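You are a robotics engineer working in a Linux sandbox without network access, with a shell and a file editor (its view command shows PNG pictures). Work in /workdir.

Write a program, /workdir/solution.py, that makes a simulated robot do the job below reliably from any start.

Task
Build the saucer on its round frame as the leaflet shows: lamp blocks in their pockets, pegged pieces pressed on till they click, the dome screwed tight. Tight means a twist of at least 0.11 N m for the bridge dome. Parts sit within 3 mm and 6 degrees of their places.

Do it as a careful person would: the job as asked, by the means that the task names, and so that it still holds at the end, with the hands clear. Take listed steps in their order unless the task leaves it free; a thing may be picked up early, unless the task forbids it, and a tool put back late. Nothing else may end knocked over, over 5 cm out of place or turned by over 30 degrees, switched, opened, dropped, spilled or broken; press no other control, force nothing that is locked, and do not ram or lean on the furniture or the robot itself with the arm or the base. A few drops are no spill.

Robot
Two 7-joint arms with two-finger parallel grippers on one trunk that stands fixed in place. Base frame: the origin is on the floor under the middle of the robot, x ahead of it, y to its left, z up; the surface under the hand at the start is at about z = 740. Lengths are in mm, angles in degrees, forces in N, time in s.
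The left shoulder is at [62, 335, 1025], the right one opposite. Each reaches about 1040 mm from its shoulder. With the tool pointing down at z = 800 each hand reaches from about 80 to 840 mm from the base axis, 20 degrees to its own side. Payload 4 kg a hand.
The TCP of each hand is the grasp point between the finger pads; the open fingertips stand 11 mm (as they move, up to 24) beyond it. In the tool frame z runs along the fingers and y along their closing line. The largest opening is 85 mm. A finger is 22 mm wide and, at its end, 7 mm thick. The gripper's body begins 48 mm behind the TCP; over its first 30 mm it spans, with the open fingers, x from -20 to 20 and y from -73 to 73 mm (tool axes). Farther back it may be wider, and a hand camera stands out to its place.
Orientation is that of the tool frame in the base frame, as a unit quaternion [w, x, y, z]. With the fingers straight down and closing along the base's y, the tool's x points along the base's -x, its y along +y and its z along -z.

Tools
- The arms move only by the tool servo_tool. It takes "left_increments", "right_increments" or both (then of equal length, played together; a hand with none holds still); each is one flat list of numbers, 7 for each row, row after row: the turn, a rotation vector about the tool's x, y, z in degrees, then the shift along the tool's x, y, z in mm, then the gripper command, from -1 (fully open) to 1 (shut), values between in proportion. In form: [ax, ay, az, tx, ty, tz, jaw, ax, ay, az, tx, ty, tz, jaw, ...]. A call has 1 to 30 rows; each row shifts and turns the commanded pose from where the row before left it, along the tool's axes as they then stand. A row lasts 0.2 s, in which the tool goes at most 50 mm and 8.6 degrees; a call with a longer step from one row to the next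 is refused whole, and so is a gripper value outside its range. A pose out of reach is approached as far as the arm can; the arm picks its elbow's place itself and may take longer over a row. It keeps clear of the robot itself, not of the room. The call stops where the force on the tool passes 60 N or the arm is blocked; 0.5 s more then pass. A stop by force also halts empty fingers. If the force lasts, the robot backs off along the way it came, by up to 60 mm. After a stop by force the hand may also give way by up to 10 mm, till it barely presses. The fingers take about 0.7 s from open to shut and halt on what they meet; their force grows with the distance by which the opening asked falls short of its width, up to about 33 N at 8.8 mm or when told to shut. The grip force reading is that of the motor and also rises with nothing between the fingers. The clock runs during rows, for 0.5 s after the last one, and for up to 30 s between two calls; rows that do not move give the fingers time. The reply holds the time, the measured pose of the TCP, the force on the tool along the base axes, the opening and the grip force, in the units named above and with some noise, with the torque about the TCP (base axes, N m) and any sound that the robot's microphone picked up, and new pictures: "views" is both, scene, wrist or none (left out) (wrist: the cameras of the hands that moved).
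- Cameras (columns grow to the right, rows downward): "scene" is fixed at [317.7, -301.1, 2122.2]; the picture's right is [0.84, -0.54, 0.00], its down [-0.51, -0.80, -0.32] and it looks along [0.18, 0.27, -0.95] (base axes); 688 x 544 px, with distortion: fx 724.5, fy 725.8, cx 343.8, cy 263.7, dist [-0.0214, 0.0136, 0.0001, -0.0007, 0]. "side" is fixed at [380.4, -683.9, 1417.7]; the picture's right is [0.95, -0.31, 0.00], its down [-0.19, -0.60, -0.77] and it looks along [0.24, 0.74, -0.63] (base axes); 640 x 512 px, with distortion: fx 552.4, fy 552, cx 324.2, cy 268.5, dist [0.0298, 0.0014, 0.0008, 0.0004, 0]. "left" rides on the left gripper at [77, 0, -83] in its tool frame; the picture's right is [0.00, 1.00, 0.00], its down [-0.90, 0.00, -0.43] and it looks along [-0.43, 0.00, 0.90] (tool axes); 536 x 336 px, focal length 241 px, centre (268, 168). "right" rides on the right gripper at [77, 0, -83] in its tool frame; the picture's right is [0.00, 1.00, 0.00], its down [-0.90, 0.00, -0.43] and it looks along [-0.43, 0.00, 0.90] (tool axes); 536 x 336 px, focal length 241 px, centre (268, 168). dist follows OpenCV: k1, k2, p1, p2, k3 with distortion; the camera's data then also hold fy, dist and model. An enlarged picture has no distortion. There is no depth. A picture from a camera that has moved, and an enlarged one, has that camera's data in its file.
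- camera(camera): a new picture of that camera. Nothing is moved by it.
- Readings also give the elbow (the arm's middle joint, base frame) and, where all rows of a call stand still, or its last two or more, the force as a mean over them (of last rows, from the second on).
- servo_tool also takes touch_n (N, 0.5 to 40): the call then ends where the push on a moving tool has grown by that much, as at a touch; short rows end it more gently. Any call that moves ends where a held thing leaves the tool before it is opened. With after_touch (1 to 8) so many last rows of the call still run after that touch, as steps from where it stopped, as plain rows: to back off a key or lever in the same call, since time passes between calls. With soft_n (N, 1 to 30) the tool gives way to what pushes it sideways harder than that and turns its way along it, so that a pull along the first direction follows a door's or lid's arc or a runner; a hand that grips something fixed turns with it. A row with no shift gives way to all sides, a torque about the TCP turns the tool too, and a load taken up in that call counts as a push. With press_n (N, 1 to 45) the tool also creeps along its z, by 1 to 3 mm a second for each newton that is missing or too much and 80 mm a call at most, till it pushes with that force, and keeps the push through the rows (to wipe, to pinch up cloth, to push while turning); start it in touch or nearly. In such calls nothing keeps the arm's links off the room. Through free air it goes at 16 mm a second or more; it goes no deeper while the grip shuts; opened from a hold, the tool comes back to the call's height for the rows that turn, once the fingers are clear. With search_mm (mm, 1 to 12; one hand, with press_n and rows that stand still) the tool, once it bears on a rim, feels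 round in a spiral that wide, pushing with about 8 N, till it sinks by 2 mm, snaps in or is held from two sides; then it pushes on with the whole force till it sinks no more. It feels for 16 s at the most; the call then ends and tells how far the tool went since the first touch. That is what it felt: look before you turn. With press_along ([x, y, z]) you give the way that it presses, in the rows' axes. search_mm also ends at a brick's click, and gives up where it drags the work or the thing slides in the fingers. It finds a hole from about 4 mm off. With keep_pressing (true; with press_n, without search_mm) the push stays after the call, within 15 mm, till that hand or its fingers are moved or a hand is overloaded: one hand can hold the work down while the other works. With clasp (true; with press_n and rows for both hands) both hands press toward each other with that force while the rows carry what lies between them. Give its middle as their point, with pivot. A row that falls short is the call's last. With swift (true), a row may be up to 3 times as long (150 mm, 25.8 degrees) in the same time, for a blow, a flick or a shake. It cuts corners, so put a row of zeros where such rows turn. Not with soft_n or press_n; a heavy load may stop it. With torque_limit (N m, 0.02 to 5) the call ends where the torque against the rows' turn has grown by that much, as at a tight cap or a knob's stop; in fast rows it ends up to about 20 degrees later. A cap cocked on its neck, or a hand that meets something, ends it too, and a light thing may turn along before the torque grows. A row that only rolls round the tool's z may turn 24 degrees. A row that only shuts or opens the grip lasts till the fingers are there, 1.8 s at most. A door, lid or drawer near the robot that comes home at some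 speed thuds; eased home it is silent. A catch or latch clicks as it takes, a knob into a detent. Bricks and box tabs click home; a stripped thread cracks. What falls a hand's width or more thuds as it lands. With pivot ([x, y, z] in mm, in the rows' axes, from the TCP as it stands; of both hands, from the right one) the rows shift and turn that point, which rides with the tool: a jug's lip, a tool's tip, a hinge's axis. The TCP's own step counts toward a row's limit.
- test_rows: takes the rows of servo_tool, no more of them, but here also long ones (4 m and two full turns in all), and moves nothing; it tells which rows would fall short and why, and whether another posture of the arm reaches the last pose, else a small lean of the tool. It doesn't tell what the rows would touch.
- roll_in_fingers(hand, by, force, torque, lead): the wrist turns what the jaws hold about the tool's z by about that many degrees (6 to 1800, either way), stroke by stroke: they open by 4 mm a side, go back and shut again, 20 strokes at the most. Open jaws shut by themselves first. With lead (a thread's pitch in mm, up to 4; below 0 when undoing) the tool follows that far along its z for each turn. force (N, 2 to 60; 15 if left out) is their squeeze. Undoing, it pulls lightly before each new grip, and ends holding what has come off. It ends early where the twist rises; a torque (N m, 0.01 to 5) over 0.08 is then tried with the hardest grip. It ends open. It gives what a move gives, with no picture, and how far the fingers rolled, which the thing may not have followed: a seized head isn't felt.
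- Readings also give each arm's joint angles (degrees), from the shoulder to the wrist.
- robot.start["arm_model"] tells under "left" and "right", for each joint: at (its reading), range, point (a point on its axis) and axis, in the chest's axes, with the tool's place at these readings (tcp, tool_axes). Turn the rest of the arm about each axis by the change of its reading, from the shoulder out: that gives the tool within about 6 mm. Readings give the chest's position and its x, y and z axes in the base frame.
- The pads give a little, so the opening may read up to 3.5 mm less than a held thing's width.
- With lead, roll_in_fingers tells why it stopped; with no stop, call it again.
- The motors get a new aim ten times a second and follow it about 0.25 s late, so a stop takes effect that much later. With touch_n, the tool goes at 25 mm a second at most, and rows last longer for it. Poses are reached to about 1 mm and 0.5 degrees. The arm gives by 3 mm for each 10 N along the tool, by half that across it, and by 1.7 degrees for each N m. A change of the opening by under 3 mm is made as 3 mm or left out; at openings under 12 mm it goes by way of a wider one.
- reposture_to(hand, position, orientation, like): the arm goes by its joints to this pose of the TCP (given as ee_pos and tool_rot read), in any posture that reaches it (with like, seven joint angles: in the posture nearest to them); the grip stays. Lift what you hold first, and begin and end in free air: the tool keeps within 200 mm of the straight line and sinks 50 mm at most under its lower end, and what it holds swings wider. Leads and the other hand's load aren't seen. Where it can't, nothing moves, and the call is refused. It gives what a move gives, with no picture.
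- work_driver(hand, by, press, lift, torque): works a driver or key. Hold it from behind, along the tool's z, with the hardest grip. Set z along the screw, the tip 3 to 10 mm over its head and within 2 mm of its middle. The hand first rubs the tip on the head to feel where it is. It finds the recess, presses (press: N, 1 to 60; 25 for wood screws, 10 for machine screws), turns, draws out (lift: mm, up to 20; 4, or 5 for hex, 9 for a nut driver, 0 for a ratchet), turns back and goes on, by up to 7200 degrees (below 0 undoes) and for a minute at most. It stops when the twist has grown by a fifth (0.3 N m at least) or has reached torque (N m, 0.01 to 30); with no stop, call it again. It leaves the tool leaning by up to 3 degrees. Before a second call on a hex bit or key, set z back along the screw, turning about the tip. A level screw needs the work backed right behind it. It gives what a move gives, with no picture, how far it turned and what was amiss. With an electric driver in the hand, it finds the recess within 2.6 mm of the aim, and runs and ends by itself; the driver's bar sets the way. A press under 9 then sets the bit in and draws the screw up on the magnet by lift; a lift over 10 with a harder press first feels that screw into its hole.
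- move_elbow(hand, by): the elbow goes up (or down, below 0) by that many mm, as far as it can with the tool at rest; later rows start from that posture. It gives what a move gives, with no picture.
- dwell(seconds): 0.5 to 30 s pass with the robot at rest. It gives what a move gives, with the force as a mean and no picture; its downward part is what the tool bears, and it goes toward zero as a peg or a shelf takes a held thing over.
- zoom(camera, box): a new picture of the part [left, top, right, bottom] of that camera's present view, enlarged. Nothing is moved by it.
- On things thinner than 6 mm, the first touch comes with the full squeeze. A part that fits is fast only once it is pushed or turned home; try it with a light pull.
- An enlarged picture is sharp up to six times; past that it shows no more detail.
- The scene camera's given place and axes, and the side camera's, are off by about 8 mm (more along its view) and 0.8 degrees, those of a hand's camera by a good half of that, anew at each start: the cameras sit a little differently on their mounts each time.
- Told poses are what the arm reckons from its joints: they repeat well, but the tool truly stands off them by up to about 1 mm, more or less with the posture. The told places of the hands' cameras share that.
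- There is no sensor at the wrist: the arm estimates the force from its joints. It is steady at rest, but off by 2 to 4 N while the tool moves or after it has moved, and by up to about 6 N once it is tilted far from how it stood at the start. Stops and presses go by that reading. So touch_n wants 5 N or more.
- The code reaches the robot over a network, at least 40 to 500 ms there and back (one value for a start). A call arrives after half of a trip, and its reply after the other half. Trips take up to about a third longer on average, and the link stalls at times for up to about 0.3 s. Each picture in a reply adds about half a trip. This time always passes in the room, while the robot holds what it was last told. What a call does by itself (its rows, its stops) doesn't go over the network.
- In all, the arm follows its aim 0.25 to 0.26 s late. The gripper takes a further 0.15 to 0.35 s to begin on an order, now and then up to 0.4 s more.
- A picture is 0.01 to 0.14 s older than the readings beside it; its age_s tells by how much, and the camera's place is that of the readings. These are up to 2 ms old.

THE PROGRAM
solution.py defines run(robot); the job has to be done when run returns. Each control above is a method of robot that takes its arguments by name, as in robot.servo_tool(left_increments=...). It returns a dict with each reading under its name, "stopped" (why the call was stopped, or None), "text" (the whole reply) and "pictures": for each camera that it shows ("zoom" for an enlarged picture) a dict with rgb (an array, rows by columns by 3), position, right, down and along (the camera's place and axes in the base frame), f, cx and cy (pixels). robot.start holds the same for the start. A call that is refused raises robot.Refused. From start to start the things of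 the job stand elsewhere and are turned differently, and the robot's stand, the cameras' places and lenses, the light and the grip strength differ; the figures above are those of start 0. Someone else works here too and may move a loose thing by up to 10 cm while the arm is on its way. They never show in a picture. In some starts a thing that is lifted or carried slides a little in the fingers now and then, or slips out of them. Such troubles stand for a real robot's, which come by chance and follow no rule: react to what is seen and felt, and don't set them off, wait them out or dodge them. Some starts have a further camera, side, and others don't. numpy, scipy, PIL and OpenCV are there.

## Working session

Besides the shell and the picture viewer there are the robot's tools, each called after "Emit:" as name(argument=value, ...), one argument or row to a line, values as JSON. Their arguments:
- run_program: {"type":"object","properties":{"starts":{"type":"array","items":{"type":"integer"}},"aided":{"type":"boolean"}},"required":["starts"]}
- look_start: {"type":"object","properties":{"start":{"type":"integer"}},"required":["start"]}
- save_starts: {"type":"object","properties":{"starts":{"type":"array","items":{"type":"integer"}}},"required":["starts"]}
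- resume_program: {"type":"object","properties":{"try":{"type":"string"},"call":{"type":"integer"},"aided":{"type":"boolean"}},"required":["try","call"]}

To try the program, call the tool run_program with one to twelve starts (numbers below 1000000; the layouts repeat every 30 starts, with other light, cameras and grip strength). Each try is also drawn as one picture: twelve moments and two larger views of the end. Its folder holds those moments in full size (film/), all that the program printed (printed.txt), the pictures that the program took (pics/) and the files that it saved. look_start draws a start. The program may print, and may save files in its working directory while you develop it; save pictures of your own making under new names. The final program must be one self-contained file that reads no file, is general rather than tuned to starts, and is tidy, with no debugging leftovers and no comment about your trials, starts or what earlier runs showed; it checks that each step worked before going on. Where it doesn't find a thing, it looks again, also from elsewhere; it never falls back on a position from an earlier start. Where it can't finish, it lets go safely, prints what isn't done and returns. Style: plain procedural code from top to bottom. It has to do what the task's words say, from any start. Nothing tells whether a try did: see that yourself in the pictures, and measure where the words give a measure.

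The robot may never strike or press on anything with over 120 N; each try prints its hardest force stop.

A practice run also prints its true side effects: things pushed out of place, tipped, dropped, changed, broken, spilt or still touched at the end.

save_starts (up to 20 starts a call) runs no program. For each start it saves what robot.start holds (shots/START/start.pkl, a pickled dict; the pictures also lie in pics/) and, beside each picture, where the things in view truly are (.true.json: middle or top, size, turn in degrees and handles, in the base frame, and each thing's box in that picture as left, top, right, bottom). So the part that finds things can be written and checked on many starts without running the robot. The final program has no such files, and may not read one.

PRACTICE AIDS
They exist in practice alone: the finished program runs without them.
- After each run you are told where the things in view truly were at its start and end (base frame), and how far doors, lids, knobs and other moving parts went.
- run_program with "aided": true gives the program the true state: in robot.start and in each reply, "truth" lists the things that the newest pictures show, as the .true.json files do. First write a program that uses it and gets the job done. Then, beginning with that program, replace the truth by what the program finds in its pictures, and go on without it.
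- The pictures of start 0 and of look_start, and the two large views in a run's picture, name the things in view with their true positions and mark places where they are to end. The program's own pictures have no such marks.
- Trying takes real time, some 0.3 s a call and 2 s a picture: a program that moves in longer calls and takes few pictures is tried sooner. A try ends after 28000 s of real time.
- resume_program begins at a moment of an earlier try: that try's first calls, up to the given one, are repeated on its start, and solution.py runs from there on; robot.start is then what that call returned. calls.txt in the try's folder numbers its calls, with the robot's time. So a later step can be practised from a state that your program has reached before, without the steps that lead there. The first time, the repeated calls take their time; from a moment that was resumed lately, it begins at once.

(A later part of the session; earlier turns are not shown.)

```bash
cd /workdir && cat src/70_survey.py
```

```text
# ---------------------------------------------------------------- the table

def mosaic(views, z, hidden=()):
    """The tints of the whole table on a level grid, each from the picture that looks steepest on it.

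    What no picture shows is left blank, and so are hidden things, each given by its points.
    """
    grid = level_grid((200, -720), (1000, 720), 2.0, z)
    values, nearest = np.full(grid.shape, np.nan, np.float32), np.full(grid.shape[:2], np.inf)
    for view in views:
        seen, _, shown = level_view(view, grid, 2.0)
        for points in hidden:
            seen[covered(view, grid, points)] = np.nan
        off = np.where(shown, np.linalg.norm(grid - camera_pose(view)[:3, 3], axis=2), np.inf)
        values[off < nearest] = seen[off < nearest]
        nearest = np.minimum(off, nearest)
    return grid, values


def large_patches(mask, cells):
    labels = ndimage.label(mask)[0]
    return mask & (np.bincount(labels.ravel()) > cells)[labels]


def find_mat(views):
    grid, values = mosaic(views, S["table"] + MAT)
    green = large_patches(ndimage.binary_opening(likeness(values, "mat") > 0.4, iterations=2), 1500)
    if not green.any():
        raise Failed("the mat was not found")
    centre, size, angle = cv2.minAreaRect(grid[green][:, :2].astype(np.float32))
    if abs(wrap(angle, 180)) > 45:
        size, angle = size[::-1], angle + 90
    S["mat"] = {"pose": shift(*centre, S["table"] + MAT) @ yaw(wrap(angle, 180)), "half": np.array(size) / 2 + 1.5}


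def see_mat(views, thing):
    """Measures the mat's edge next to a thing.  The opposite edge stays where it is."""
    mat, hiding = S["mat"], [(solid_of(thing), thing["pose"])]
    solid = build([block([(*mat["half"], -MAT), (*mat["half"], 0)], "mat")], cell=1.2)
    starts = [shift(mm, mm, 0) @ mat["pose"] for mm in (0, -2.5, 2.5)]
    pose, met, _ = max((fit(solid, start, views, (3, 2, 1), (2, 2, 0.3, 0.01, 0.01, 0.02), hiding) for start in starts),
                       key=lambda result: result[1])
    place = apply(inv(mat["pose"]), middle(thing))[:2]
    gone = (inv(mat["pose"]) @ pose)[:2, 3] * (np.abs(place) > mat["half"] - solid_of(thing)["size"] - 15)
    note("mat", met, gone)  # dev
    if met > 0.5:
        mat.update(pose=mat["pose"] @ shift(*gone / 2, 0), half=mat["half"] + np.sign(place) * gone / 2)


def on_mat(points, margin=0.0):
    return (np.abs(apply(inv(S["mat"]["pose"]), points)[..., :2]) < S["mat"]["half"] + margin).all(-1)


def on_frame(points, margin=0.0):
    return np.linalg.norm(points[..., :2] - S["frame"][:2, 3], axis=-1) < 118 + margin


def on_post(point):
    return on_frame(point, 7 - 118)


def solid_of(thing):
    return S["solids"][thing["name"]]


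def middle(thing):
    return apply(thing["pose"], solid_of(thing)["centre"])


def loose_points(ignored=None):
    return [apply(thing["pose"], solid_of(thing)["points"]) for thing in S["loose"] if thing is not ignored]


def obstacles(ignored=None):
    """Points on all that is known to stand on the table, except for one loose thing."""
    points = loose_points(ignored) + [S["leaflet"]]
    if "frame" in S:
        points += [apply(S["frame"], S["solids"]["frame"]["points"][::2]),
                   apply(S["mat"]["pose"], block([(*S["mat"]["half"], 0)], "mat")["rings"][0])]
    return np.concatenate(points)


def find_leaflet(views):
    """Finds the foot of the leaflet behind the mat.  Keeps points on its face, which leans back.

    Unless the bare table shows beside an end, it is taken to go on there to its full width.
    """
    grid, values = mosaic(views, S["table"])
    beyond = apply(inv(S["mat"]["pose"]), grid)[..., 0] > S["mat"]["half"][0] + 20
    paper = ndimage.binary_closing(beyond & (likeness(values, "cream") > 0.3), iterations=2)
    paper = large_patches(ndimage.binary_opening(paper), 900)
    columns = np.nonzero(paper.any(0))[0]
    if len(columns) < 40:
        return
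    foot = grid[paper.argmax(0)[columns], columns]
    lines = [(foot[i], unit(foot[i + len(foot) // 4] - foot[i])) for i in range(0, 3 * len(foot) // 4, 4)]
    near = max((np.abs(np.cross(foot - at, along)[:, 2]) < 4 for at, along in lines), key=np.sum)
    foot = max(np.split(foot[near], np.nonzero(np.diff(foot[near, 1]) > 50)[0] + 1), key=len)
    centre = foot.mean(0)
    along = np.linalg.svd(foot - centre)[2][0]
    along *= np.sign(along[1])
    seen, ends = (foot - centre) @ along, []
    for way, end in ((-1, seen.min()), (1, seen.max())):
        beside = np.linalg.norm(grid - (centre + (end + 30 * way) * along + 12 * np.cross(along, UP)), axis=2) < 10
        bare = (likeness(values[beside], "wood") > 0.3).sum() > 60
        ends.append(end + way * (10 if bare else max(LEAFLET - np.ptp(seen), 10)))
    a, b = np.meshgrid(np.arange(*ends, 8), np.arange(0, 300, 8))
    S["leaflet"] = centre + a.reshape(-1, 1) * along + b.reshape(-1, 1) * apply(turn(25 * along), UP)


def parking(hand):
    return placed(yaw(180) @ DOWN, [340, 400 if hand == "left" else -400, S["table"] + 250])


def park(hand):
    travel(hand, parking(hand), S["table"] + 150, opening=85)
    S["busy"].discard(hand)


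def other_hand(hand):
    return HANDS[hand == "left"]


def use(hand):
    """Takes the other hand out of the way."""
    if other_hand(hand) in S["busy"]:
        park(other_hand(hand))
    S["busy"].add(hand)


def overview(hand, low):
    """Pictures of a hand's half of the table from high above, or from lower down and other places."""
    side, views = 1 if hand == "left" else -1, []
    stations = [(680, side * 230, 400, 25.5), (440, side * 230, 400, 25.5), (400, side * 230, 400, 0)]
    if low:
        x, y = S["mat"]["pose"][:2, 3] if "mat" in S else (520, 0)
        stations = [(x + ahead, y + side * out, 290, 25.5) for out in (70, 330) for ahead in (-190, -30, 130)]
    use(hand)
    for x, y, height, lean in stations:
        camera = placed(yaw(180) @ turn([0, lean, 0]) @ DOWN @ MOUNT, [x, y, S["table"] + height])
        travel(hand, camera @ inv(MOUNT), rest=3, opening=85)
        views += [picture(hand, box) for box in ([0, 10, 290, 192], [246, 10, 536, 192])]
    park(hand)
    return views


def adjust_mount(hand, views):
    """Corrects a camera's mount and the frame's pose together, so that all pictures show the frame in one place."""
    solid, rows, misses = S["solids"]["frame"], [], []
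    for view in views:
        camera = camera_pose(view)
        starts = around(S["frame"], 9) + [shift(far * camera[:3, 2]) @ S["frame"] for far in (-14, 14)]
        pose, met, information = best_fit(solid, starts, [view], (7, 5, 3, 2, 1, 0.5), (10, 10, 10, 1, 1, 2))
        if met < 0.6:
            continue
        centre = apply(pose, solid["centre"])
        lever = np.radians(np.cross(camera[:3, :3].T, centre - camera[:3, 3]).T)
        J = np.block([[camera[:3, :3], lever, -np.eye(3), np.zeros((3, 3))],
                      [np.zeros((3, 3)), camera[:3, :3], np.zeros((3, 3)), -np.eye(3)]])
        noise = np.linalg.inv(information) + np.diag([0.2, 0.2, 0.2, 0.05, 0.05, 0.05]) ** 2
        weigh = np.linalg.cholesky(np.linalg.inv(noise)).T
        rows.append(weigh @ J)
        misses.append(weigh @ np.r_[apply(S["frame"], solid["centre"]) - centre, rotvec(S["frame"] @ inv(pose))])
    count = len(rows)
    rows.append(np.diag(1 / np.array([5, 5, 7, 0.5, 0.5, 0.5, 20, 20, 3, 0.1, 0.1, 5])))
    step = np.linalg.lstsq(np.concatenate(rows), np.concatenate(misses + [np.zeros(12)]), rcond=None)[0]
    note(hand, count, step, (np.concatenate(rows) @ step - np.concatenate(misses + [np.zeros(12)])).std())  # dev
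    S["mount"][hand] = S["mount"][hand] @ shift(step[:3]) @ turn(step[3:6])
    S["frame"] = nudged(solid, S["frame"], step[6:])
    return count


def calibrate(hand):
    """Finds how a hand's camera sits on its mount, from pictures of the frame taken from several sides."""
    aim, views = S["frame"][:3, 3] + 35 * unit((S["arms"][hand]["shoulder"] - S["frame"][:3, 3]) * [1, 1, 0]), []
    for facing, lean, roll, far in ((180, 25.5, 0, 250), (180, -5, 0, 215), (100, 0, 0, 215), (100, 30, 0, 235),
                                    (180, 10, 22, 225), (180, 10, -22, 225), (260, 30, 0, 235), (260, 0, 0, 215)):
        travel(hand, leaned_into_reach(hand, about(aim, [roll, 0, 0]) @ looking(aim, far, facing, lean), aim), rest=3)
        views.append(picture_of(hand, [aim], 85))
        keep("calib", views[-1])  # dev
    park(hand)
    if adjust_mount(hand, views) < 4:
        adjust_mount(hand, views)
    if adjust_mount(hand, views) < 4:
        raise Failed("the frame could not be measured")


def vacant(ignored=None):
    """A test for points of the work area where no known thing lies."""
    things = cKDTree(np.concatenate(loose_points(ignored) + [np.zeros((1, 3))])[:, :2])
    pockets = [apply(S["frame"] @ step["seat"], S["pieces"]["lamp"][0]["rings"][0])
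               for step in S["steps"] if step["name"] == "lamp" and step["done"]]
    fixed = cKDTree(np.concatenate(pockets + [S["leaflet"], np.zeros((1, 3))])[:, :2])

    def test(points):
        behind_front = apply(inv(S["mat"]["pose"]), points)[:, 0] > -S["mat"]["half"][0] - APRON
        return (on_mat(points, WALL - 10) & behind_front & (things.query(points[:, :2], distance_upper_bound=5)[0] > 4)
                & (fixed.query(points[:, :2], distance_upper_bound=10)[0] > 9))

    return test


def forget(thing):
    S["loose"] = [other for other in S["loose"] if other is not thing]


def viewpoints(hand, centre, far, facing):
    """Two tool poses from which a point shows from above and from one side, or none if the hand has no room."""
    poses = []
    for lean in (25.5, -3):
        for roll in (0, 15, -15, 30, -30):
            options = [about(centre, [roll, 0, 0]) @ looking(centre, far, facing + turned, lean)
                       for turned in (0, 60, -60, 100, -100, 180)]
            options = [leaned_into_reach(hand, T, centre) for T in options]
            options = [T for T in options if clearance(T, 85, S["leaflet"]) > 19 and comfortable(hand, T)]
            if options:
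                break
        else:
            return []
        sights = [(T @ MOUNT)[:3, 2] for T in poses + options]
        poses.append(max(options, key=lambda T: min(angle_between(sights[0], (T @ MOUNT)[:3, 2]), 22 * len(poses))))
    return poses


def close_views(thing, margin=22):
    """Two close pictures of a thing, by the nearer hand if it has room."""
    centre, size = middle(thing), solid_of(thing)["size"]
    lying = thing["name"] in ("lamp", "beacon") and 45 < tilt(thing["pose"]) < 135
    facing = 180 + lying * wrap(heading(thing["pose"][:3, 2]), 180)
    spans = {hand: np.linalg.norm(centre - S["arms"][hand]["shoulder"]) - 90 * (hand in S["busy"]) for hand in HANDS}
    views = []
    for hand in sorted(HANDS, key=spans.get):
        for T in viewpoints(hand, centre, 175 + size / 2, facing):
            use(hand)
            travel(hand, T, S["table"] + 110, rest=3, opening=85)
            views.append(picture_of(hand, [centre], size + margin))
        if views:
            break
    return views


def best_match(thing, views, reach, thorough):
    """The pose near its last place at which some pictures show a thing best, and how well.

    If the usual lies fit poorly and it is to be thorough, or if they fit in part, all lies are tried.
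    """
    name, centre, free = thing["name"], middle(thing), vacant(thing)
    found = search(name, views, lambda points: free(points) & (np.hypot(*(points - centre)[:, :2].T) < reach), 8, 8)
    best = max(found + [refined(name, thing["pose"], views)], key=lambda entry: entry[0])
    if views and best[0] < 0.76 and (thorough or best[0] > 0.45):
        others = relief(np.concatenate(loose_points(thing) + [np.zeros((1, 3))]), 4, 3)
        found = [refined(name, pose, views) for pose in tumbled_guesses(thing, views, reach)[:80]]
        note("tumbled", best[0], int(np.argmax([f[0] for f in found])), max(f[0] for f in found))  # dev
        for score, pose in found:
            place = apply(pose, solid_of(thing)["centre"])
            if score > max(best[0] + 0.02, 0.72) and place[2] > others(place):
                best = score, pose
    return best


def inspect(thing, fallen=False):
    """Looks at a loose thing closely and brings its pose up to date.  Tells whether it is there."""
    name, solid, centre = thing["name"], solid_of(thing), middle(thing)
    reach = 50 if fallen else 28
    views = close_views(thing, reach - 6)
    before = dict(thing)  # dev
    score, pose = best_match(thing, views, reach, fallen)
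    keep("inspect", name, views, [(score, pose)], before, fallen, [t for t in S["loose"] if t is not thing])  # dev
    note("inspect", name, views and views[0]["hand"], score, apply(pose, solid["centre"]), tilt(pose), "FALLEN" * fallen, apply(pose, solid["centre"]) - centre)  # dev
    if score < (0.72 if solid["size"] > 25 and on_frame(apply(pose, solid["centre"]), 20) else 0.62):
        return False
    pose = levelled(solid, fit(solid, pose, views, (1, 0.5), (1, 1, 1, 3, 3, 3))[0], 15 if name == "dome" else 5)
    if name in ROUND:
        pose = pose @ yaw(heading(-pose[2, :3]) if tilt(pose) > 3 else -heading(pose[:3, 0]))
    thing["pose"] = pose
    if on_mat(centre, solid["size"] + 12) and not on_mat(centre, -solid["size"]):
        see_mat(views, thing)
    return True


def missing(name):
    return sum(step["name"] == name for step in steps_left()) - sum(thing["name"] == name for thing in S["loose"])


def find_kind(name, views, fallen, doubted):
    """Adds the things of one name to the loose ones, from the table or from the frame.

    What the pictures leave in doubt is looked at closely.  The places where that showed nothing are added to a list.
    """
    free = vacant()
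    found = search(name, views, lambda points: free(points) & (on_frame(points) == fallen), 6 + 4 * missing(name), 4)
    keep("found", name, found)  # dev
    most = len(doubted) + 2
    for score, pose in found:
        thing = {"name": name, "pose": pose, "troubles": 0}
        place = middle(thing)
        if not missing(name) or score < 0.4 or len(doubted) == most:
            break
        if vacant()(place[None])[0] and all(np.linalg.norm(place - other) > 20 for other in doubted):
            if (score > 0.7 and name != "lamp" and not fallen) or inspect(thing):
                S["loose"].append(thing)
                note("found", name, score, middle(thing), tilt(thing["pose"]))  # dev
            else:
                doubted.append(place)


def odd_places(views):
    """The middles of the patches that are neither mat nor table nor a known thing, the largest first."""
    known = loose_points() + [S["leaflet"], apply(S["frame"], S["solids"]["frame"]["points"])]
    grid, values = mosaic(views, S["table"] + MAT, known)
    odd = (likeness(values, "mat") < 0.05) & (likeness(values, "wood") < 0.05) & on_mat(grid, WALL - 25)
    odd &= apply(inv(S["mat"]["pose"]), grid)[..., 0] > -S["mat"]["half"][0] - 30
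    labels, count = ndimage.label(ndimage.binary_closing(ndimage.binary_opening(odd, np.ones((3, 3))), iterations=5))
    patches = sorted((grid[labels == label + 1] for label in range(count)), key=len, reverse=True)
    return [patch.mean(0) for patch in patches]


def find_parts(views):
    """Makes the list of loose things anew: by their shapes, then at odd patches, and last on the frame."""
    S["loose"], doubted = [], {name: [] for name in KIT}
    for name in 2 * KIT:
        if missing(name):
            find_kind(name, views, False, doubted[name])
    for place, name in itertools.product(odd_places(views)[:4], KIT):
        thing = {"name": name, "pose": shift(place - S["solids"][name]["centre"]), "troubles": 0}
        if missing(name) and vacant()(place[None])[0] and inspect(thing):
            S["loose"].append(thing)
            note("found at odd place", name, middle(thing), tilt(thing["pose"]))  # dev
    for name in KIT:
        if missing(name):
            find_kind(name, views, True, doubted[name])


def find_frame(views):
    """Fits each guess to its own picture, as the cameras may not be measured yet.  It may be off by some ribs."""
    solid, found = S["solids"]["frame"], []
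    rough = [(*guess, view) for view in views for guess in guesses("frame", view, lambda points: on_mat(points, -20))]
    for _, pose, view in sorted(rough, key=lambda guess: -guess[0])[:4]:
        starts = [shift(far * unit(pose[:3, 3] - camera_pose(view)[:3, 3])) @ pose for far in (0, -15, 15)]
        pose = max((fit(solid, start, [view], (10, 7, 5, 3, 2, 1), (10, 10, 15, 0.5, 0.5, 5)) for start in starts),
                   key=lambda result: result[1])[0]
        found += [refined("frame", pose @ yaw(56 * ribs), [view], (3, 2, 1)) for ribs in range(-3, 4)]
    score, pose = max(found, key=lambda entry: entry[0], default=(0, None))
    if score < 0.5:
        raise Failed("the frame was not found")
    note("found frame", score, pose[:3, 3], heading(pose[:3, 0]), max([0] + [f[0] for f in found if distance(f[1], pose)[1] > 20]))  # dev
    S["frame"] = shift(*pose[:2, 3], S["table"] + MAT) @ yaw(heading(pose[:3, 0]))


def look_over(low=False):
    """Finds the frame and all loose things again."""
    views = overview("left", low) + overview("right", low)
    keep("survey", [dict(v) for v in views])  # dev
    find_frame(views)
    find_parts(views)


def survey(low):
    """The first look at the table, in which the cameras' mounts are measured too."""
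    views = overview("left", low) + overview("right", low)
    keep("survey", [dict(v) for v in views])  # dev
    S["cast"] = {hand: colour_cast([view for view in views if view["hand"] == hand]) for hand in HANDS}
    find_mat(views)
    find_frame(views)
    for hand in HANDS:
        calibrate(hand)
    S["table"] = S["frame"][2, 3] - MAT
    for view in views:
        view.pop("plans", None)
    find_mat(views)
    find_leaflet(views)
    find_parts(views)
```

```bash
cd /workdir && cat src/75_plan.py src/80_handle.py
```

```text
# ---------------------------------------------------------------- planning a grip

def kind(name):
    return name.split()[-1]


def grips_about(axes, width, leans, offsets, depths, cost):
    """Grips in a thing's own frame that close along the y of the given axes.

    The fingers come down their z, tipped by each lean and set off sideways by each offset, and end by
    each depth beyond their origin.  The cost is a function of these three.
    """
    hand = DOWN @ shift(0, 0, -fingertip(width))
    return [{"pose": axes @ turn([0, lean, 0]) @ shift(offset, 0, -depth) @ yaw(flip) @ hand,
             "width": width, "cost": cost(lean, offset, depth)}
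            for lean in leans for offset in offsets for depth in depths for flip in (0, 180)]


def seating_grips(name):
    """The grips with which a thing can be put in its place."""
    round_about = range(0, 180, 15)
    places = {  # the lowest place for the fingertips, the closing line, the width, the cost
        "lamp": [((x, 0, 6), 90, 9, abs(x)) for x in (0, -6, 6)],
        "board": [((0, 0, 12), 90, 16, 0)],
        "panel": [(polar(94.1, a, 2), a, 45.8, abs(a) / 2) for a in (0, -7, 7, -14, 14)],
        "hull": [(polar(48.4, a, 16.5), a, 45.2, abs(a) / 3) for a in (0, -12, 12, -24, 24)],
        "wedge": [((86, 0, 26), 90, 26, 0)],
        "tower": [((0, 0, 29.3), a, 54, 0) for a in round_about],
        "dome": [((0, 0, 2.5), a, 32, 0) for a in round_about],
        "beacon": [((0, 0, 3), a, 13.6, 0) for a in round_about]}[kind(name)]
    most = {"dome": 0, "tower": 10, "lamp": 30, "wedge": 25}.get(name, 20)
    grips = []
    for point, closing, width, cost in places:
        for lean in range(-most, most + 1, 5):
            raised = (3 if name in ROUND else 9) * abs(np.sin(np.radians(lean)))
            grips += grips_about(shift(point + raised * UP) @ yaw(closing - 90), width, [lean], [0], [0],
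                                 lambda *_: cost + abs(lean))
    return grips


@functools.cache
def holding_grips(name):
    """Further grips, which do for turning a thing over or bringing it nearer."""
    flat, ends, shallow = turn([90, 0, 0]), yaw(90), (3, 1.5, 0, -1.5)
    places = {  # the middle of what is gripped with its closing line as y, the width, the depths, half the faces there
        "lamp": [(shift(0, 0, 6) @ axes, width, shallow, face)
                 for axes, width, face in ((np.eye(4), 9, (12, 6)), (ends, 24, (4.5, 6)), (flat, 12.4, (12, 4.5)))],
        "beacon": [(shift(0, 0, 6.2) @ yaw(a), 13.6, shallow, (2.5, 6)) for a in range(0, 180, 30)]
        + [(shift(0, 0, 6.2) @ flat, 12.5, shallow, (5, 5))],
        "dome": [(shift(0, 0, 4.6) @ yaw(a), 32, shallow, (3.5, 4.6)) for a in range(0, 180, 30)],
        "tower": [(shift(0, 0, 18) @ yaw(a), 54, (4, -4), None) for a in range(0, 180, 30)],
        "board": [(shift(0, 0, 9) @ yaw(a), 46, (5, 2), None) for a in range(0, 180, 30)],
        "panel": [(yaw(a) @ shift(94.1, 0, 5) @ ends, 45.8, (2, 0, -2), None) for a in (0, -10, 10, -18, 18)],
        "hull": [(yaw(a) @ shift(48.4, 0, 13) @ ends, 45.2, (4, -2), None) for a in (0, -20, 20, -40, 40)],
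        "wedge": [(shift(50, 0, 14), 25, (6, 2, -2), None), (shift(52, 0, 13.8) @ flat, 27.5, (6, 3, 0), None)]}
    grips = []
    for axes, width, depths, face in places[kind(name)]:
        most = int(max(face) + 9) // 3 * 3 if face else 0

        def cost(lean, offset, depth):
            return max(12, width - 44) + abs(wrap(lean, 90)) / 2 + abs(offset) + 3 * (depths[0] - depth)

        some = grips_about(axes, width, range(0, 360, 10), range(-most, most + 1, 3), depths, cost)
        grips += [grip for grip in some if not face or pad_area(grip, axes, face) > 18]
    return grips


def pad_area(grip, axes, face):
    """How many square millimetres of a face lie under a finger's pad."""
    x, z = np.meshgrid(*(np.arange(0.5 - half, half) for half in face))
    points = apply(inv(grip["pose"]) @ axes, np.stack([x, 0 * x, z], -1))
    return ((np.abs(points[..., 0]) < 11) & (points[..., 2] < fingertip(grip["width"]))).sum()


def clearance(T, opening, points):
    """The least distance of the hand from some points, up to 20."""
    local = apply(inv(T), points)
    local = local[(np.abs(local[:, :2]) < [125, 100]).all(1) & (local[:, 2] < 45)]
    least = 20.0
    for low, high in gripper_boxes(opening):
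        outside = np.maximum(np.maximum(low - local, local - high), 0)
        least = min(least, np.sqrt((outside ** 2).sum(1).min(initial=400)))
    return least


def headroom(T, opening):
    """The height of the hand over the mat or the table, with some to spare for all but the fingertips."""
    boxes = gripper_boxes(opening)
    corners = np.stack([boxes[:, corner, [0, 1, 2]] for corner in np.ndindex(2, 2, 2)], 1).reshape(-1, 3)
    corners = corners @ np.swapaxes(T[..., :3, :3], -1, -2) + T[..., None, :3, 3]
    return (corners[..., 2] - support(corners) - 5 * (np.arange(corners.shape[-2]) >= 16)).min(-1)


def can_reach(hand, T):
    return within_reach(hand, T, 6) & within_reach(hand, shift(0, 0, 50) @ T) & (T[..., 2, 2] < -0.4)


def arm_line(hand, q):
    """Points along the middle of an arm, from its foot to its hand."""
    T, points, _ = forward(hand, q)
    corners = np.array([points[1] * [1, 1, 0] + S["table"] * UP, *points[[1, 3, 5]], apply(T, [0, 0, -50])])
    return np.concatenate([np.linspace(a, b, 8) for a, b in zip(corners, corners[1:])])


def comfortable(hand, T):
    """Whether the arm can hold the tool at T with its joints clear of their ends, off the wall and the parked arm."""
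    q = posture(hand, T)
    if q is None or joint_room(hand, q) < 6:
        return False
    points = np.concatenate([arm_line(hand, q)[16:], apply(T, [[60, 0, -130]])])
    return (apply(inv(S["mat"]["pose"]), points)[:, 1].max() < S["mat"]["half"][1] + WALL - 80
            and np.linalg.norm(points[:, None] - S["parked"][other_hand(hand)], axis=2).min() > 175)


def effort(hand, T):
    """A cost for a tool pose.  It is low near the shoulder, upright and with the camera turned away from the robot."""
    far = np.linalg.norm(T[..., :3, 3] - S["arms"][hand]["shoulder"], axis=-1)
    return far / 100 + (T[..., 0, 0] < 0) + np.degrees(np.arccos(np.clip(-T[..., 2, 2], -1, 1))) / 5


def opening_for(thing, grip, points):
    """The opening with which the fingers can come down around a thing, or None."""
    T, width = thing["pose"] @ grip["pose"], grip["width"]
    for spare in (16, 9, 6):
        opening = min(width + spare, 85)
        if min(headroom(T, opening), headroom(T, width)) > 1.2:
            if clearance(grip["pose"], opening, solid_of(thing)["points"]) > 1.5:
                if min(clearance(T, opening, points), clearance(T, width, points)) > spare / 6:
                    return opening
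    return None


def pick_options(thing, grips, goals=None):
    """The grips and hands that reach a thing and one of its goals, the cheapest first."""
    picks = thing["pose"] @ np.array([grip["pose"] for grip in grips])
    widths = np.array([grip["width"] for grip in grips])
    clear, options = picks[:, 2, 2] < -0.4, []
    for width in np.unique(widths):
        clear[clear & (widths == width)] = headroom(picks[clear & (widths == width)], width + 6) > 0.8
    for hand in HANDS:
        for number in np.nonzero(clear & can_reach(hand, picks))[0]:
            grip, puts = grips[number], [0.0] if goals is None else put_costs(hand, grips[number], goals)
            cost = grip["cost"] + effort(hand, picks[number]) + np.min(puts, initial=np.inf)
            options.append((cost, {**grip, "hand": hand}))
    return [way for cost, way in sorted(options, key=lambda option: option[0]) if cost < np.inf]


def can_pick(thing, way, points):
    T = thing["pose"] @ way["pose"]
    if any(mm < 2.5 and degrees < 8 for mm, degrees in (distance(T, failed) for failed in S["bad_grips"])):
        return False
    way["opening"] = opening_for(thing, way, points)
    return way["opening"] is not None and comfortable(way["hand"], T)


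def put_costs(hand, grip, goals):
    poses, costs = goals
    puts = poses @ grip["pose"]
    able = can_reach(hand, puts)
    able[able] = headroom(puts[able], grip["width"]) > 1.2
    return np.where(able, costs + effort(hand, puts), np.inf)


def can_put(way, goals, points, margin):
    """Gives a way the cheapest of the goals at which the hand has room to open.  Tells whether there is one."""
    costs = put_costs(way["hand"], way, goals)
    for number in np.argsort(costs)[:min(np.isfinite(costs).sum(), 16)]:
        put = goals[0][number] @ way["pose"]
        if clearance(put, way["width"] + 6, points) > margin and comfortable(way["hand"], put):
            way["goal"] = goals[0][number]
            return True
    return False


def best_way(thing, grips, goals, margin):
    """The cheapest way to take a thing to one of some goals, or None."""
    points = obstacles(thing)
    for way in pick_options(thing, grips, goals):
        if can_pick(thing, way, points) and can_put(way, goals, points, margin):
            return way
    return None


def seat_goals(step):
    """The poses that count as a thing's place, with their costs."""
    spins = range(0, 360, 30) if step["name"] in ROUND else (0, 180) if step["name"] == "lamp" else (0,)
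    return np.array([S["frame"] @ step["seat"] @ yaw(spin) for spin in spins]), np.zeros(len(spins))


def free_spots(thing):
    """A few roomy places on the mat that both hands reach well, each with a cost."""
    size, half = solid_of(thing)["size"], S["mat"]["half"]
    grid = apply(S["mat"]["pose"], level_grid(size + 12 - half, half - size - 12, 10, 0.0).reshape(-1, 3))
    taken = np.concatenate(loose_points(thing) + [apply(S["frame"], S["solids"]["frame"]["points"])])
    room = cKDTree(taken[:, :2]).query(grid[:, :2])[0] - size
    far = np.max([np.hypot(*(grid - S["arms"][hand]["shoulder"])[:, :2].T) for hand in HANDS], 0)
    costs = np.maximum(35 - room, 0) + np.maximum(far - 620, 0) / 5 + np.linalg.norm(grid - middle(thing), axis=1) / 50
    costs += 10 * ~on_mat(grid, -size - 30) + np.where(room < 8, np.inf, 0)
    spots = []
    while len(spots) < 4 and np.isfinite(costs).any():
        spots.append((grid[np.argmin(costs)], costs.min()))
        costs[np.linalg.norm(grid - spots[-1][0], axis=1) < 50] = np.inf
    return spots


def rests(name):
    """The ways to set a thing down, with their costs: first upright, then those that are a step towards it.

    A small thing may be let go at a lean from which it settles by itself.
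    """
    if name not in ("lamp", "beacon"):
        leans = (10, -10, 20, -20) if name in ("dome", "board") else (8, -8)
        return [[(np.eye(4), 0)], [(turn(axis * lean), abs(lean)) for axis in np.eye(3)[:2] for lean in leans]]
    axes = np.eye(3)[:2] if name == "lamp" else np.eye(3)[1:2]
    upright = [(turn(axis * lean), abs(lean) / 2) for axis in axes for lean in (0, -10, 10, -20, 20, -25, 25)]
    sideways = [(turn(axes[0] * side * (90 + lean)), lean / 2) for side in (1, -1) for lean in (0, 10, 20, 30)]
    return [upright, sideways, [(turn([180, 0, 0]), 0)]]


def spot_goals(thing, lies):
    """Poses at which a thing may be set down on the mat, with their costs."""
    solid, poses, costs = solid_of(thing), [], []
    for spot, spot_cost in free_spots(thing):
        for lie, cost in lies:
            pose = lie @ shift(-solid["centre"])
            pose = shift(0, 0, -apply(pose, solid["points"])[:, 2].min()) @ pose
            poses += [shift(spot) @ yaw(spin) @ pose for spin in range(0, 360, 30)]
            costs += [spot_cost + cost] * 12
    return np.reshape(poses, (-1, 4, 4)), np.array(costs)


def meeting_pose(thing, give, take):
    """A pose in the air at which one hand can pass a thing to the other, or None."""
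    side = 1 if take["hand"] == "left" else -1
    place = apply(take["goal"], solid_of(thing)["centre"]) * [1, 1, 0] + (S["table"] + 170) * UP
    options = []
    for lean, turned, spin in itertools.product((20, 35, 50, 65, 80), (0, 25, 50), range(0, 360, 20)):
        pose = yaw(side * turned) @ turn([-side * lean, 0, 0]) @ yaw(spin) @ DOWN @ inv(take["pose"])
        pose = placed(pose @ shift(solid_of(thing)["centre"]), place) @ shift(-solid_of(thing)["centre"])
        giver = pose @ give["pose"]
        if giver[2, 2] < 0.05 and side * giver[1, 2] > 0.3 and giver[0, 2] > -0.1:
            options.append((effort(give["hand"], giver) + effort(take["hand"], pose @ take["pose"]), pose))
    points = obstacles(thing)
    for _, pose in sorted(options, key=lambda option: option[0])[:30]:
        poses = [(way["hand"], pose @ way["pose"] @ shift(0, 0, back)) for way in (give, take) for back in (0, -70)]
        if all(headroom(T, 85) > 20 and clearance(T, 85, points) > 19 and comfortable(hand, T) for hand, T in poses):
            return pose
    return None


def passing_ways(thing):
    """Two ways: one hand lifts a thing that lies the wrong way up, the other takes it over and sets it upright."""
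    points, goals = obstacles(thing), spot_goals(thing, rests(thing["name"])[0])
    gives = (way for way in pick_options(thing, holding_grips(thing["name"])) if can_pick(thing, way, points))
    for give in itertools.islice(gives, 25):
        giver = apply(give["pose"], np.concatenate([hand_points(give["width"]), hand_points(give["width"] + 12)]))
        for grip in sorted(seating_grips(thing["name"]), key=lambda grip: grip["cost"])[:12]:
            take = {**grip, "hand": other_hand(give["hand"]), "opening": grip["width"] + 14}
            if clearance(take["pose"], take["opening"], giver) > 5 and can_put(take, goals, points, 3):
                give["goal"] = meeting_pose(thing, give, take)
                if give["goal"] is not None:
                    return [give, take]
    return None


def detour(thing):
    """The ways that bring a thing which can't go straight to its place into a better lie, or None."""
    name = thing["name"]
    for lies in rests(name):
        way = best_way(thing, seating_grips(name) + holding_grips(name), spot_goals(thing, lies), 3)
        if way:
            return [way]
    return passing_ways(thing)


def sliding_way(thing):
    """A hand, its pose on top of a thing that is hemmed in, and the stroke that gives the thing the most room."""
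    centre, points, known = middle(thing), apply(thing["pose"], solid_of(thing)["points"]), obstacles(thing)
    top = points[np.hypot(*(points - centre)[:, :2].T) < 10, 2].max()
    others, free = cKDTree(known[:, :2]), vacant(thing)

    def room(stroke):
        return np.sqrt(others.query((points + stroke)[:, :2])[0].clip(0, 20)).mean()

    strokes = [polar(12, angle) for angle in range(0, 360, 30)]
    strokes = [stroke for stroke in strokes if room(stroke) > room(0) and free(centre + 2 * stroke[None])[0]]
    for stroke, ahead in itertools.product(sorted(strokes, key=room, reverse=True), (0, 3, 6)):
        spot = np.array([*(centre + ahead * unit(stroke))[:2], top])
        tips = [shift(spot) @ yaw(heading(stroke) + side) @ DOWN @ shift(0, 0, -fingertip(0)) for side in (90, -90)]
        options = [(hand, leaned_into_reach(hand, T, spot, 30)) for hand in HANDS for T in tips]
        for hand, T in sorted(options, key=lambda option: effort(*option)):
            if headroom(T, 0) > 0 and clearance(T, 0, known) > 1 and comfortable(hand, shift(stroke) @ T):
                return hand, T, stroke
    raise Failed("no way to grip it was found")


# ---------------------------------------------------------------- taking and carrying

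def from_picture(view, goal):
    """The pose to aim at so that the tool gets to a goal worked out from the latest picture."""
    return S["aim"][view["hand"]] @ inv(view["tool"]) @ goal


def squeeze(hand, opening):
    S["opening"][hand] = opening
    send(hand, still(3))


def back_off(hand, opening, far=45):
    squeeze(hand, opening)
    move(hand, [S["aim"][hand] @ shift(0, 0, -far)], step=15, rest=2)


def grasp(thing, way):
    """Closes the fingers on a thing, after a last look from just before it."""
    hand, solid = way["hand"], solid_of(thing)
    before = thing["pose"] @ way["pose"] @ shift(0, 0, -45)
    travel(hand, before, S["table"] + 100, rest=3, opening=way["opening"])
    if distance(tool(hand), before)[0] > 10:
        S["bad_grips"].append(thing["pose"] @ way["pose"])
        raise Failed("the hand did not get there")
    view = picture_of(hand, apply(thing["pose"], solid["points"]), 10)
    if thing is S["held"]:
        pose, met, _ = fit(solid, thing["pose"], [view], (5, 3, 2, 1, 0.5), (3, 3, 3, 2, 2, 2))
    else:
        pose, met, _ = best_fit(solid, around(thing["pose"], 2), [view], (2, 1, 0.5), (2, 2, 1.2, 0.5, 0.5, 3))
    keep("pregrasp", thing["name"], view, pose)  # dev
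    note("pregrasp", hand, way["cost"], way["opening"], 180 - tilt(tool(hand)), met, apply(pose, solid["centre"]) - middle(thing))  # dev
    if met < 0.45:
        raise Failed("it is no longer where it was")
    thing["pose"] = pose
    goal = from_picture(view, pose @ way["pose"])
    move(hand, [goal @ shift(0, 0, -32)])
    move(hand, [goal], step=10, rest=2, touch_n=7)
    note("down", S["reply"]["stopped"], tool(hand)[:3, 3] - goal[:3, 3], force(hand))  # dev
    blocked = S["reply"]["stopped"] and distance(tool(hand), goal)[0] > 2
    if not blocked:
        squeeze(hand, 0)
    note("gap", gap(hand), way["width"], force(hand))  # dev
    if blocked or abs(gap(hand) - way["width"]) > 3.5:
        back_off(hand, way["opening"])
        S["bad_grips"].append(pose @ way["pose"])
        raise Failed("the fingers met something" if blocked else "the fingers missed it")
    forget(thing)
    thing.update(hand=hand, held=inv(way["pose"]), width=gap(hand))
    S["held"] = thing


def check_grip(thing):
    """A thing that has left the fingers is taken to lie under them, till it is looked for."""
    if gap(thing["hand"]) < thing["width"] - 4:
        thing.update(pose=tool(thing["hand"]) @ thing["held"], fallen=True)
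        points = apply(thing["pose"], solid_of(thing)["points"])
        thing["pose"] = shift(0, 0, (support(points) + over_frame(points) - points[:, 2]).max()) @ thing["pose"]
        S["held"] = None
        S["loose"].append(thing)
        raise Failed("it slipped out of the fingers")


def slid(name, pose, axis):
    """A pose, and others to which a thing may have slid from there: an arc along itself, the rest along an axis."""
    slides = (0, -4, 4, -8, 8)
    if kind(name) in ("panel", "hull"):
        return [pose @ yaw(np.degrees(mm / np.hypot(*S["solids"][name]["centre"][:2]))) for mm in slides]
    spun = [pose @ yaw(angle) for angle in (-7, 7, -14, 14)] if name == "board" else []
    return [shift(mm * axis) @ pose for mm in slides] + spun


def fit_held(name, held, view):
    """Fits a thing that may have slid along the pads, sunk between them or turned about the closing line."""
    T, solid = view["tool"], S["solids"][name]
    pitches = (-8, 8, -16, 16, -24, 24) if solid["size"] < 20 else (-8, 8)
    starts = [T @ shift(0, 0, down) @ about([0, 0, 18], [0, pitch, 0]) @ pose
              for pose in slid(name, held, np.eye(3)[0])
              for down, pitch in [(0, 0), (4, 0)] + [(1.5, pitch) for pitch in pitches]]
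    return best_fit(solid, starts, [view], (2.5, 1.5, 1, 0.5), (2, 1, 2, 2, 4, 2), axes=T)[:2]


def see_held(thing, points=(), margin=8):
    """Measures how a thing sits in the fingers.  Gives the picture, which also takes in some other points."""
    hand, solid = thing["hand"], solid_of(thing)
    check_grip(thing)
    points = np.concatenate([apply(tool(hand) @ thing["held"], solid["points"]), np.reshape(points, (-1, 3))])
    view = picture_of(hand, points, margin)
    pose, met = fit_held(thing["name"], thing["held"], view)
    T = view["tool"]  # dev
    keep("lifted", thing["name"], view, inv(T) @ pose)  # dev
    note("held", gap(hand), met, apply(inv(T) @ pose, solid["centre"]) - apply(thing["held"], solid["centre"]), rotvec(inv(T) @ pose @ inv(thing["held"])))  # dev
    if met < (0.3 if solid["size"] < 15 else 0.5):
        raise Failed("it can't be made out in the fingers")
    thing["held"] = inv(view["tool"]) @ pose
    return view


def pick_up(thing, way):
    thing["back"] = thing["pose"]
    use(way["hand"])
    grasp(thing, way)


def frame_height(thing, rises):
    """How high the frame stands under a gripped thing.  It is looked for at some rises over its place."""
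    hand, solid = thing["hand"], S["solids"]["frame"]
    pose = tool(hand) @ thing["held"]
    view = picture_of(hand, apply(pose, solid_of(thing)["points"]), 40)
    starts = [shift(0, 0, rise) @ S["frame"] for rise in rises]
    frame = best_fit(solid, starts, [view], (4, 3, 2, 1), (3, 3, 6, 3, 3, 1), [(solid_of(thing), pose)])[0]
    note("follows", apply(frame @ inv(S["frame"]), middle(thing)) - middle(thing))  # dev
    return apply(frame @ inv(S["frame"]), middle(thing))[2]


def lift(thing):
    """Raises a gripped thing, and tells whether it came.  One that takes the frame along is taken down again."""
    hand, low = thing["hand"], S["aim"][thing["hand"]]
    if on_frame(middle(thing)):
        before = frame_height(thing, [0])
        move(hand, [shift(0, 0, 12) @ low], step=3, rest=3)
        if frame_height(thing, [0, 5, 10]) > before + 1.7:
            move(hand, [low], step=3, rest=2)
            return False
    move(hand, [shift(0, 0, 30) @ low], step=15, rest=2)
    see_held(thing)
    return True


def carry(thing, goal):
    """Takes a held thing to a pose, passing over what lies between."""
    hand, load = thing["hand"], apply(thing["held"], solid_of(thing)["points"][::3])
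    T = goal @ inv(thing["held"])
    hang = max(-apply(placed(A, 0), load)[:, 2].min() for A in (S["aim"][hand], T))
    travel(hand, T, S["table"] + MAT + 30 + hang, load, step=30, rest=3)
    check_grip(thing)


def unload(hand):
    """Takes back the push that the arm has stored up."""
    for _ in range(4):
        load = force(hand) * (np.abs(force(hand)) > 5)
        if not load.any():
            break
        send(hand, [np.r_[0, 0, 0, load * [0.1, 0.1, 0.15] @ tool(hand)[:3, :3]]] * 2 + still(1))
    S["aim"][hand] = tool(hand)


def release(thing):
    """Opens the fingers a little and draws them back.  The thing counts as loose where it then lies."""
    hand = thing["hand"]
    thing["pose"] = tool(hand) @ thing["held"]
    S["held"] = None
    S["loose"].append(thing)
    back_off(hand, max(gap(hand), thing["width"] + 7))


def lower(thing, goal):
    """Lowers a held thing till it touches, and lets it go."""
    hand = thing["hand"]
    T = goal @ inv(thing["held"])
    T = shift(0, 0, max(1 - headroom(T, gap(hand)), -0.5)) @ T
    move(hand, [S["aim"][hand] @ inv(tool(hand)) @ T], step=3, rest=2, touch_n=6)
    note("lowered", S["reply"]["stopped"], tool(hand)[:3, 3] - T[:3, 3], force(hand), 180 - tilt(T), tilt(goal))  # dev
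    release(thing)


def pass_over(thing, give, take):
    """Holds a thing out to the other hand, which takes it."""
    carry(thing, give["goal"])
    thing["pose"] = see_held(thing)["tool"] @ thing["held"]
    S["busy"].add(take["hand"])
    travel(take["hand"], thing["pose"] @ take["pose"] @ shift(0, 0, -90), S["table"] + 200, opening=take["opening"])
    try:
        grasp(thing, take)
    except Failed:
        back_off(take["hand"], take["opening"])
        park(take["hand"])
        raise
    back_off(give["hand"], give["width"] + 12, far=80)
    park(give["hand"])
    see_held(thing)


def slide(thing):
    """Draws a thing a little way along under the shut fingers."""
    hand, T, stroke = sliding_way(thing)
    use(hand)
    travel(hand, shift(0, 0, 15) @ T, S["table"] + 100, rest=3, opening=0)
    move(hand, [shift(0, 0, -4) @ T], step=2, rest=1, touch_n=5)
    note("slide", hand, stroke, 180 - tilt(T), S["reply"]["stopped"], tool(hand)[:3, 3] - T[:3, 3], force(hand))  # dev
    move(hand, [shift(stroke) @ S["aim"][hand]], step=2, rest=1, press_n=6, press_along=(-T[2, :3]).tolist())
    note("slid", S["reply"]["stopped"], tool(hand)[:3, 3] - T[:3, 3], force(hand))  # dev
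    move(hand, [shift(0, 0, 40) @ tool(hand)], step=10, rest=1)
    thing["pose"] = shift(stroke) @ thing["pose"]


def rearrange(thing):
    """Sets a thing down anew, or at least slides it clear, so that it can be gripped for its place."""
    ways = detour(thing)
    if not ways:
        return slide(thing)
    note("detour", [(w["hand"], w["width"], round(w["cost"], 1), w["goal"][:3, 3].round().tolist(), round(tilt(w["goal"]))) for w in ways])  # dev
    pick_up(thing, ways[0])
    if not lift(thing):
        release(thing)
        raise Failed("it is stuck")
    if len(ways) > 1:
        pass_over(thing, *ways)
    thing["back"] = ways[-1]["goal"]
    carry(thing, shift(0, 0, 15) @ thing["back"])
    see_held(thing)
    lower(thing, thing["back"])


def let_go():
    """After a trouble: what is still in the hand is set down on a free spot, or else where it came from."""
    thing = S["held"]
    if thing and attempt(check_grip, thing):
        way = {"hand": thing["hand"], "pose": inv(thing["held"]), "width": thing["width"], "goal": thing["back"]}
        for lies in rests(thing["name"]):
            if can_put(way, spot_goals(thing, lies), obstacles(), 3):
                break
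        attempt(carry, thing, shift(0, 0, 15) @ way["goal"])
        if S["held"]:
            attempt(lower, thing, way["goal"])
```

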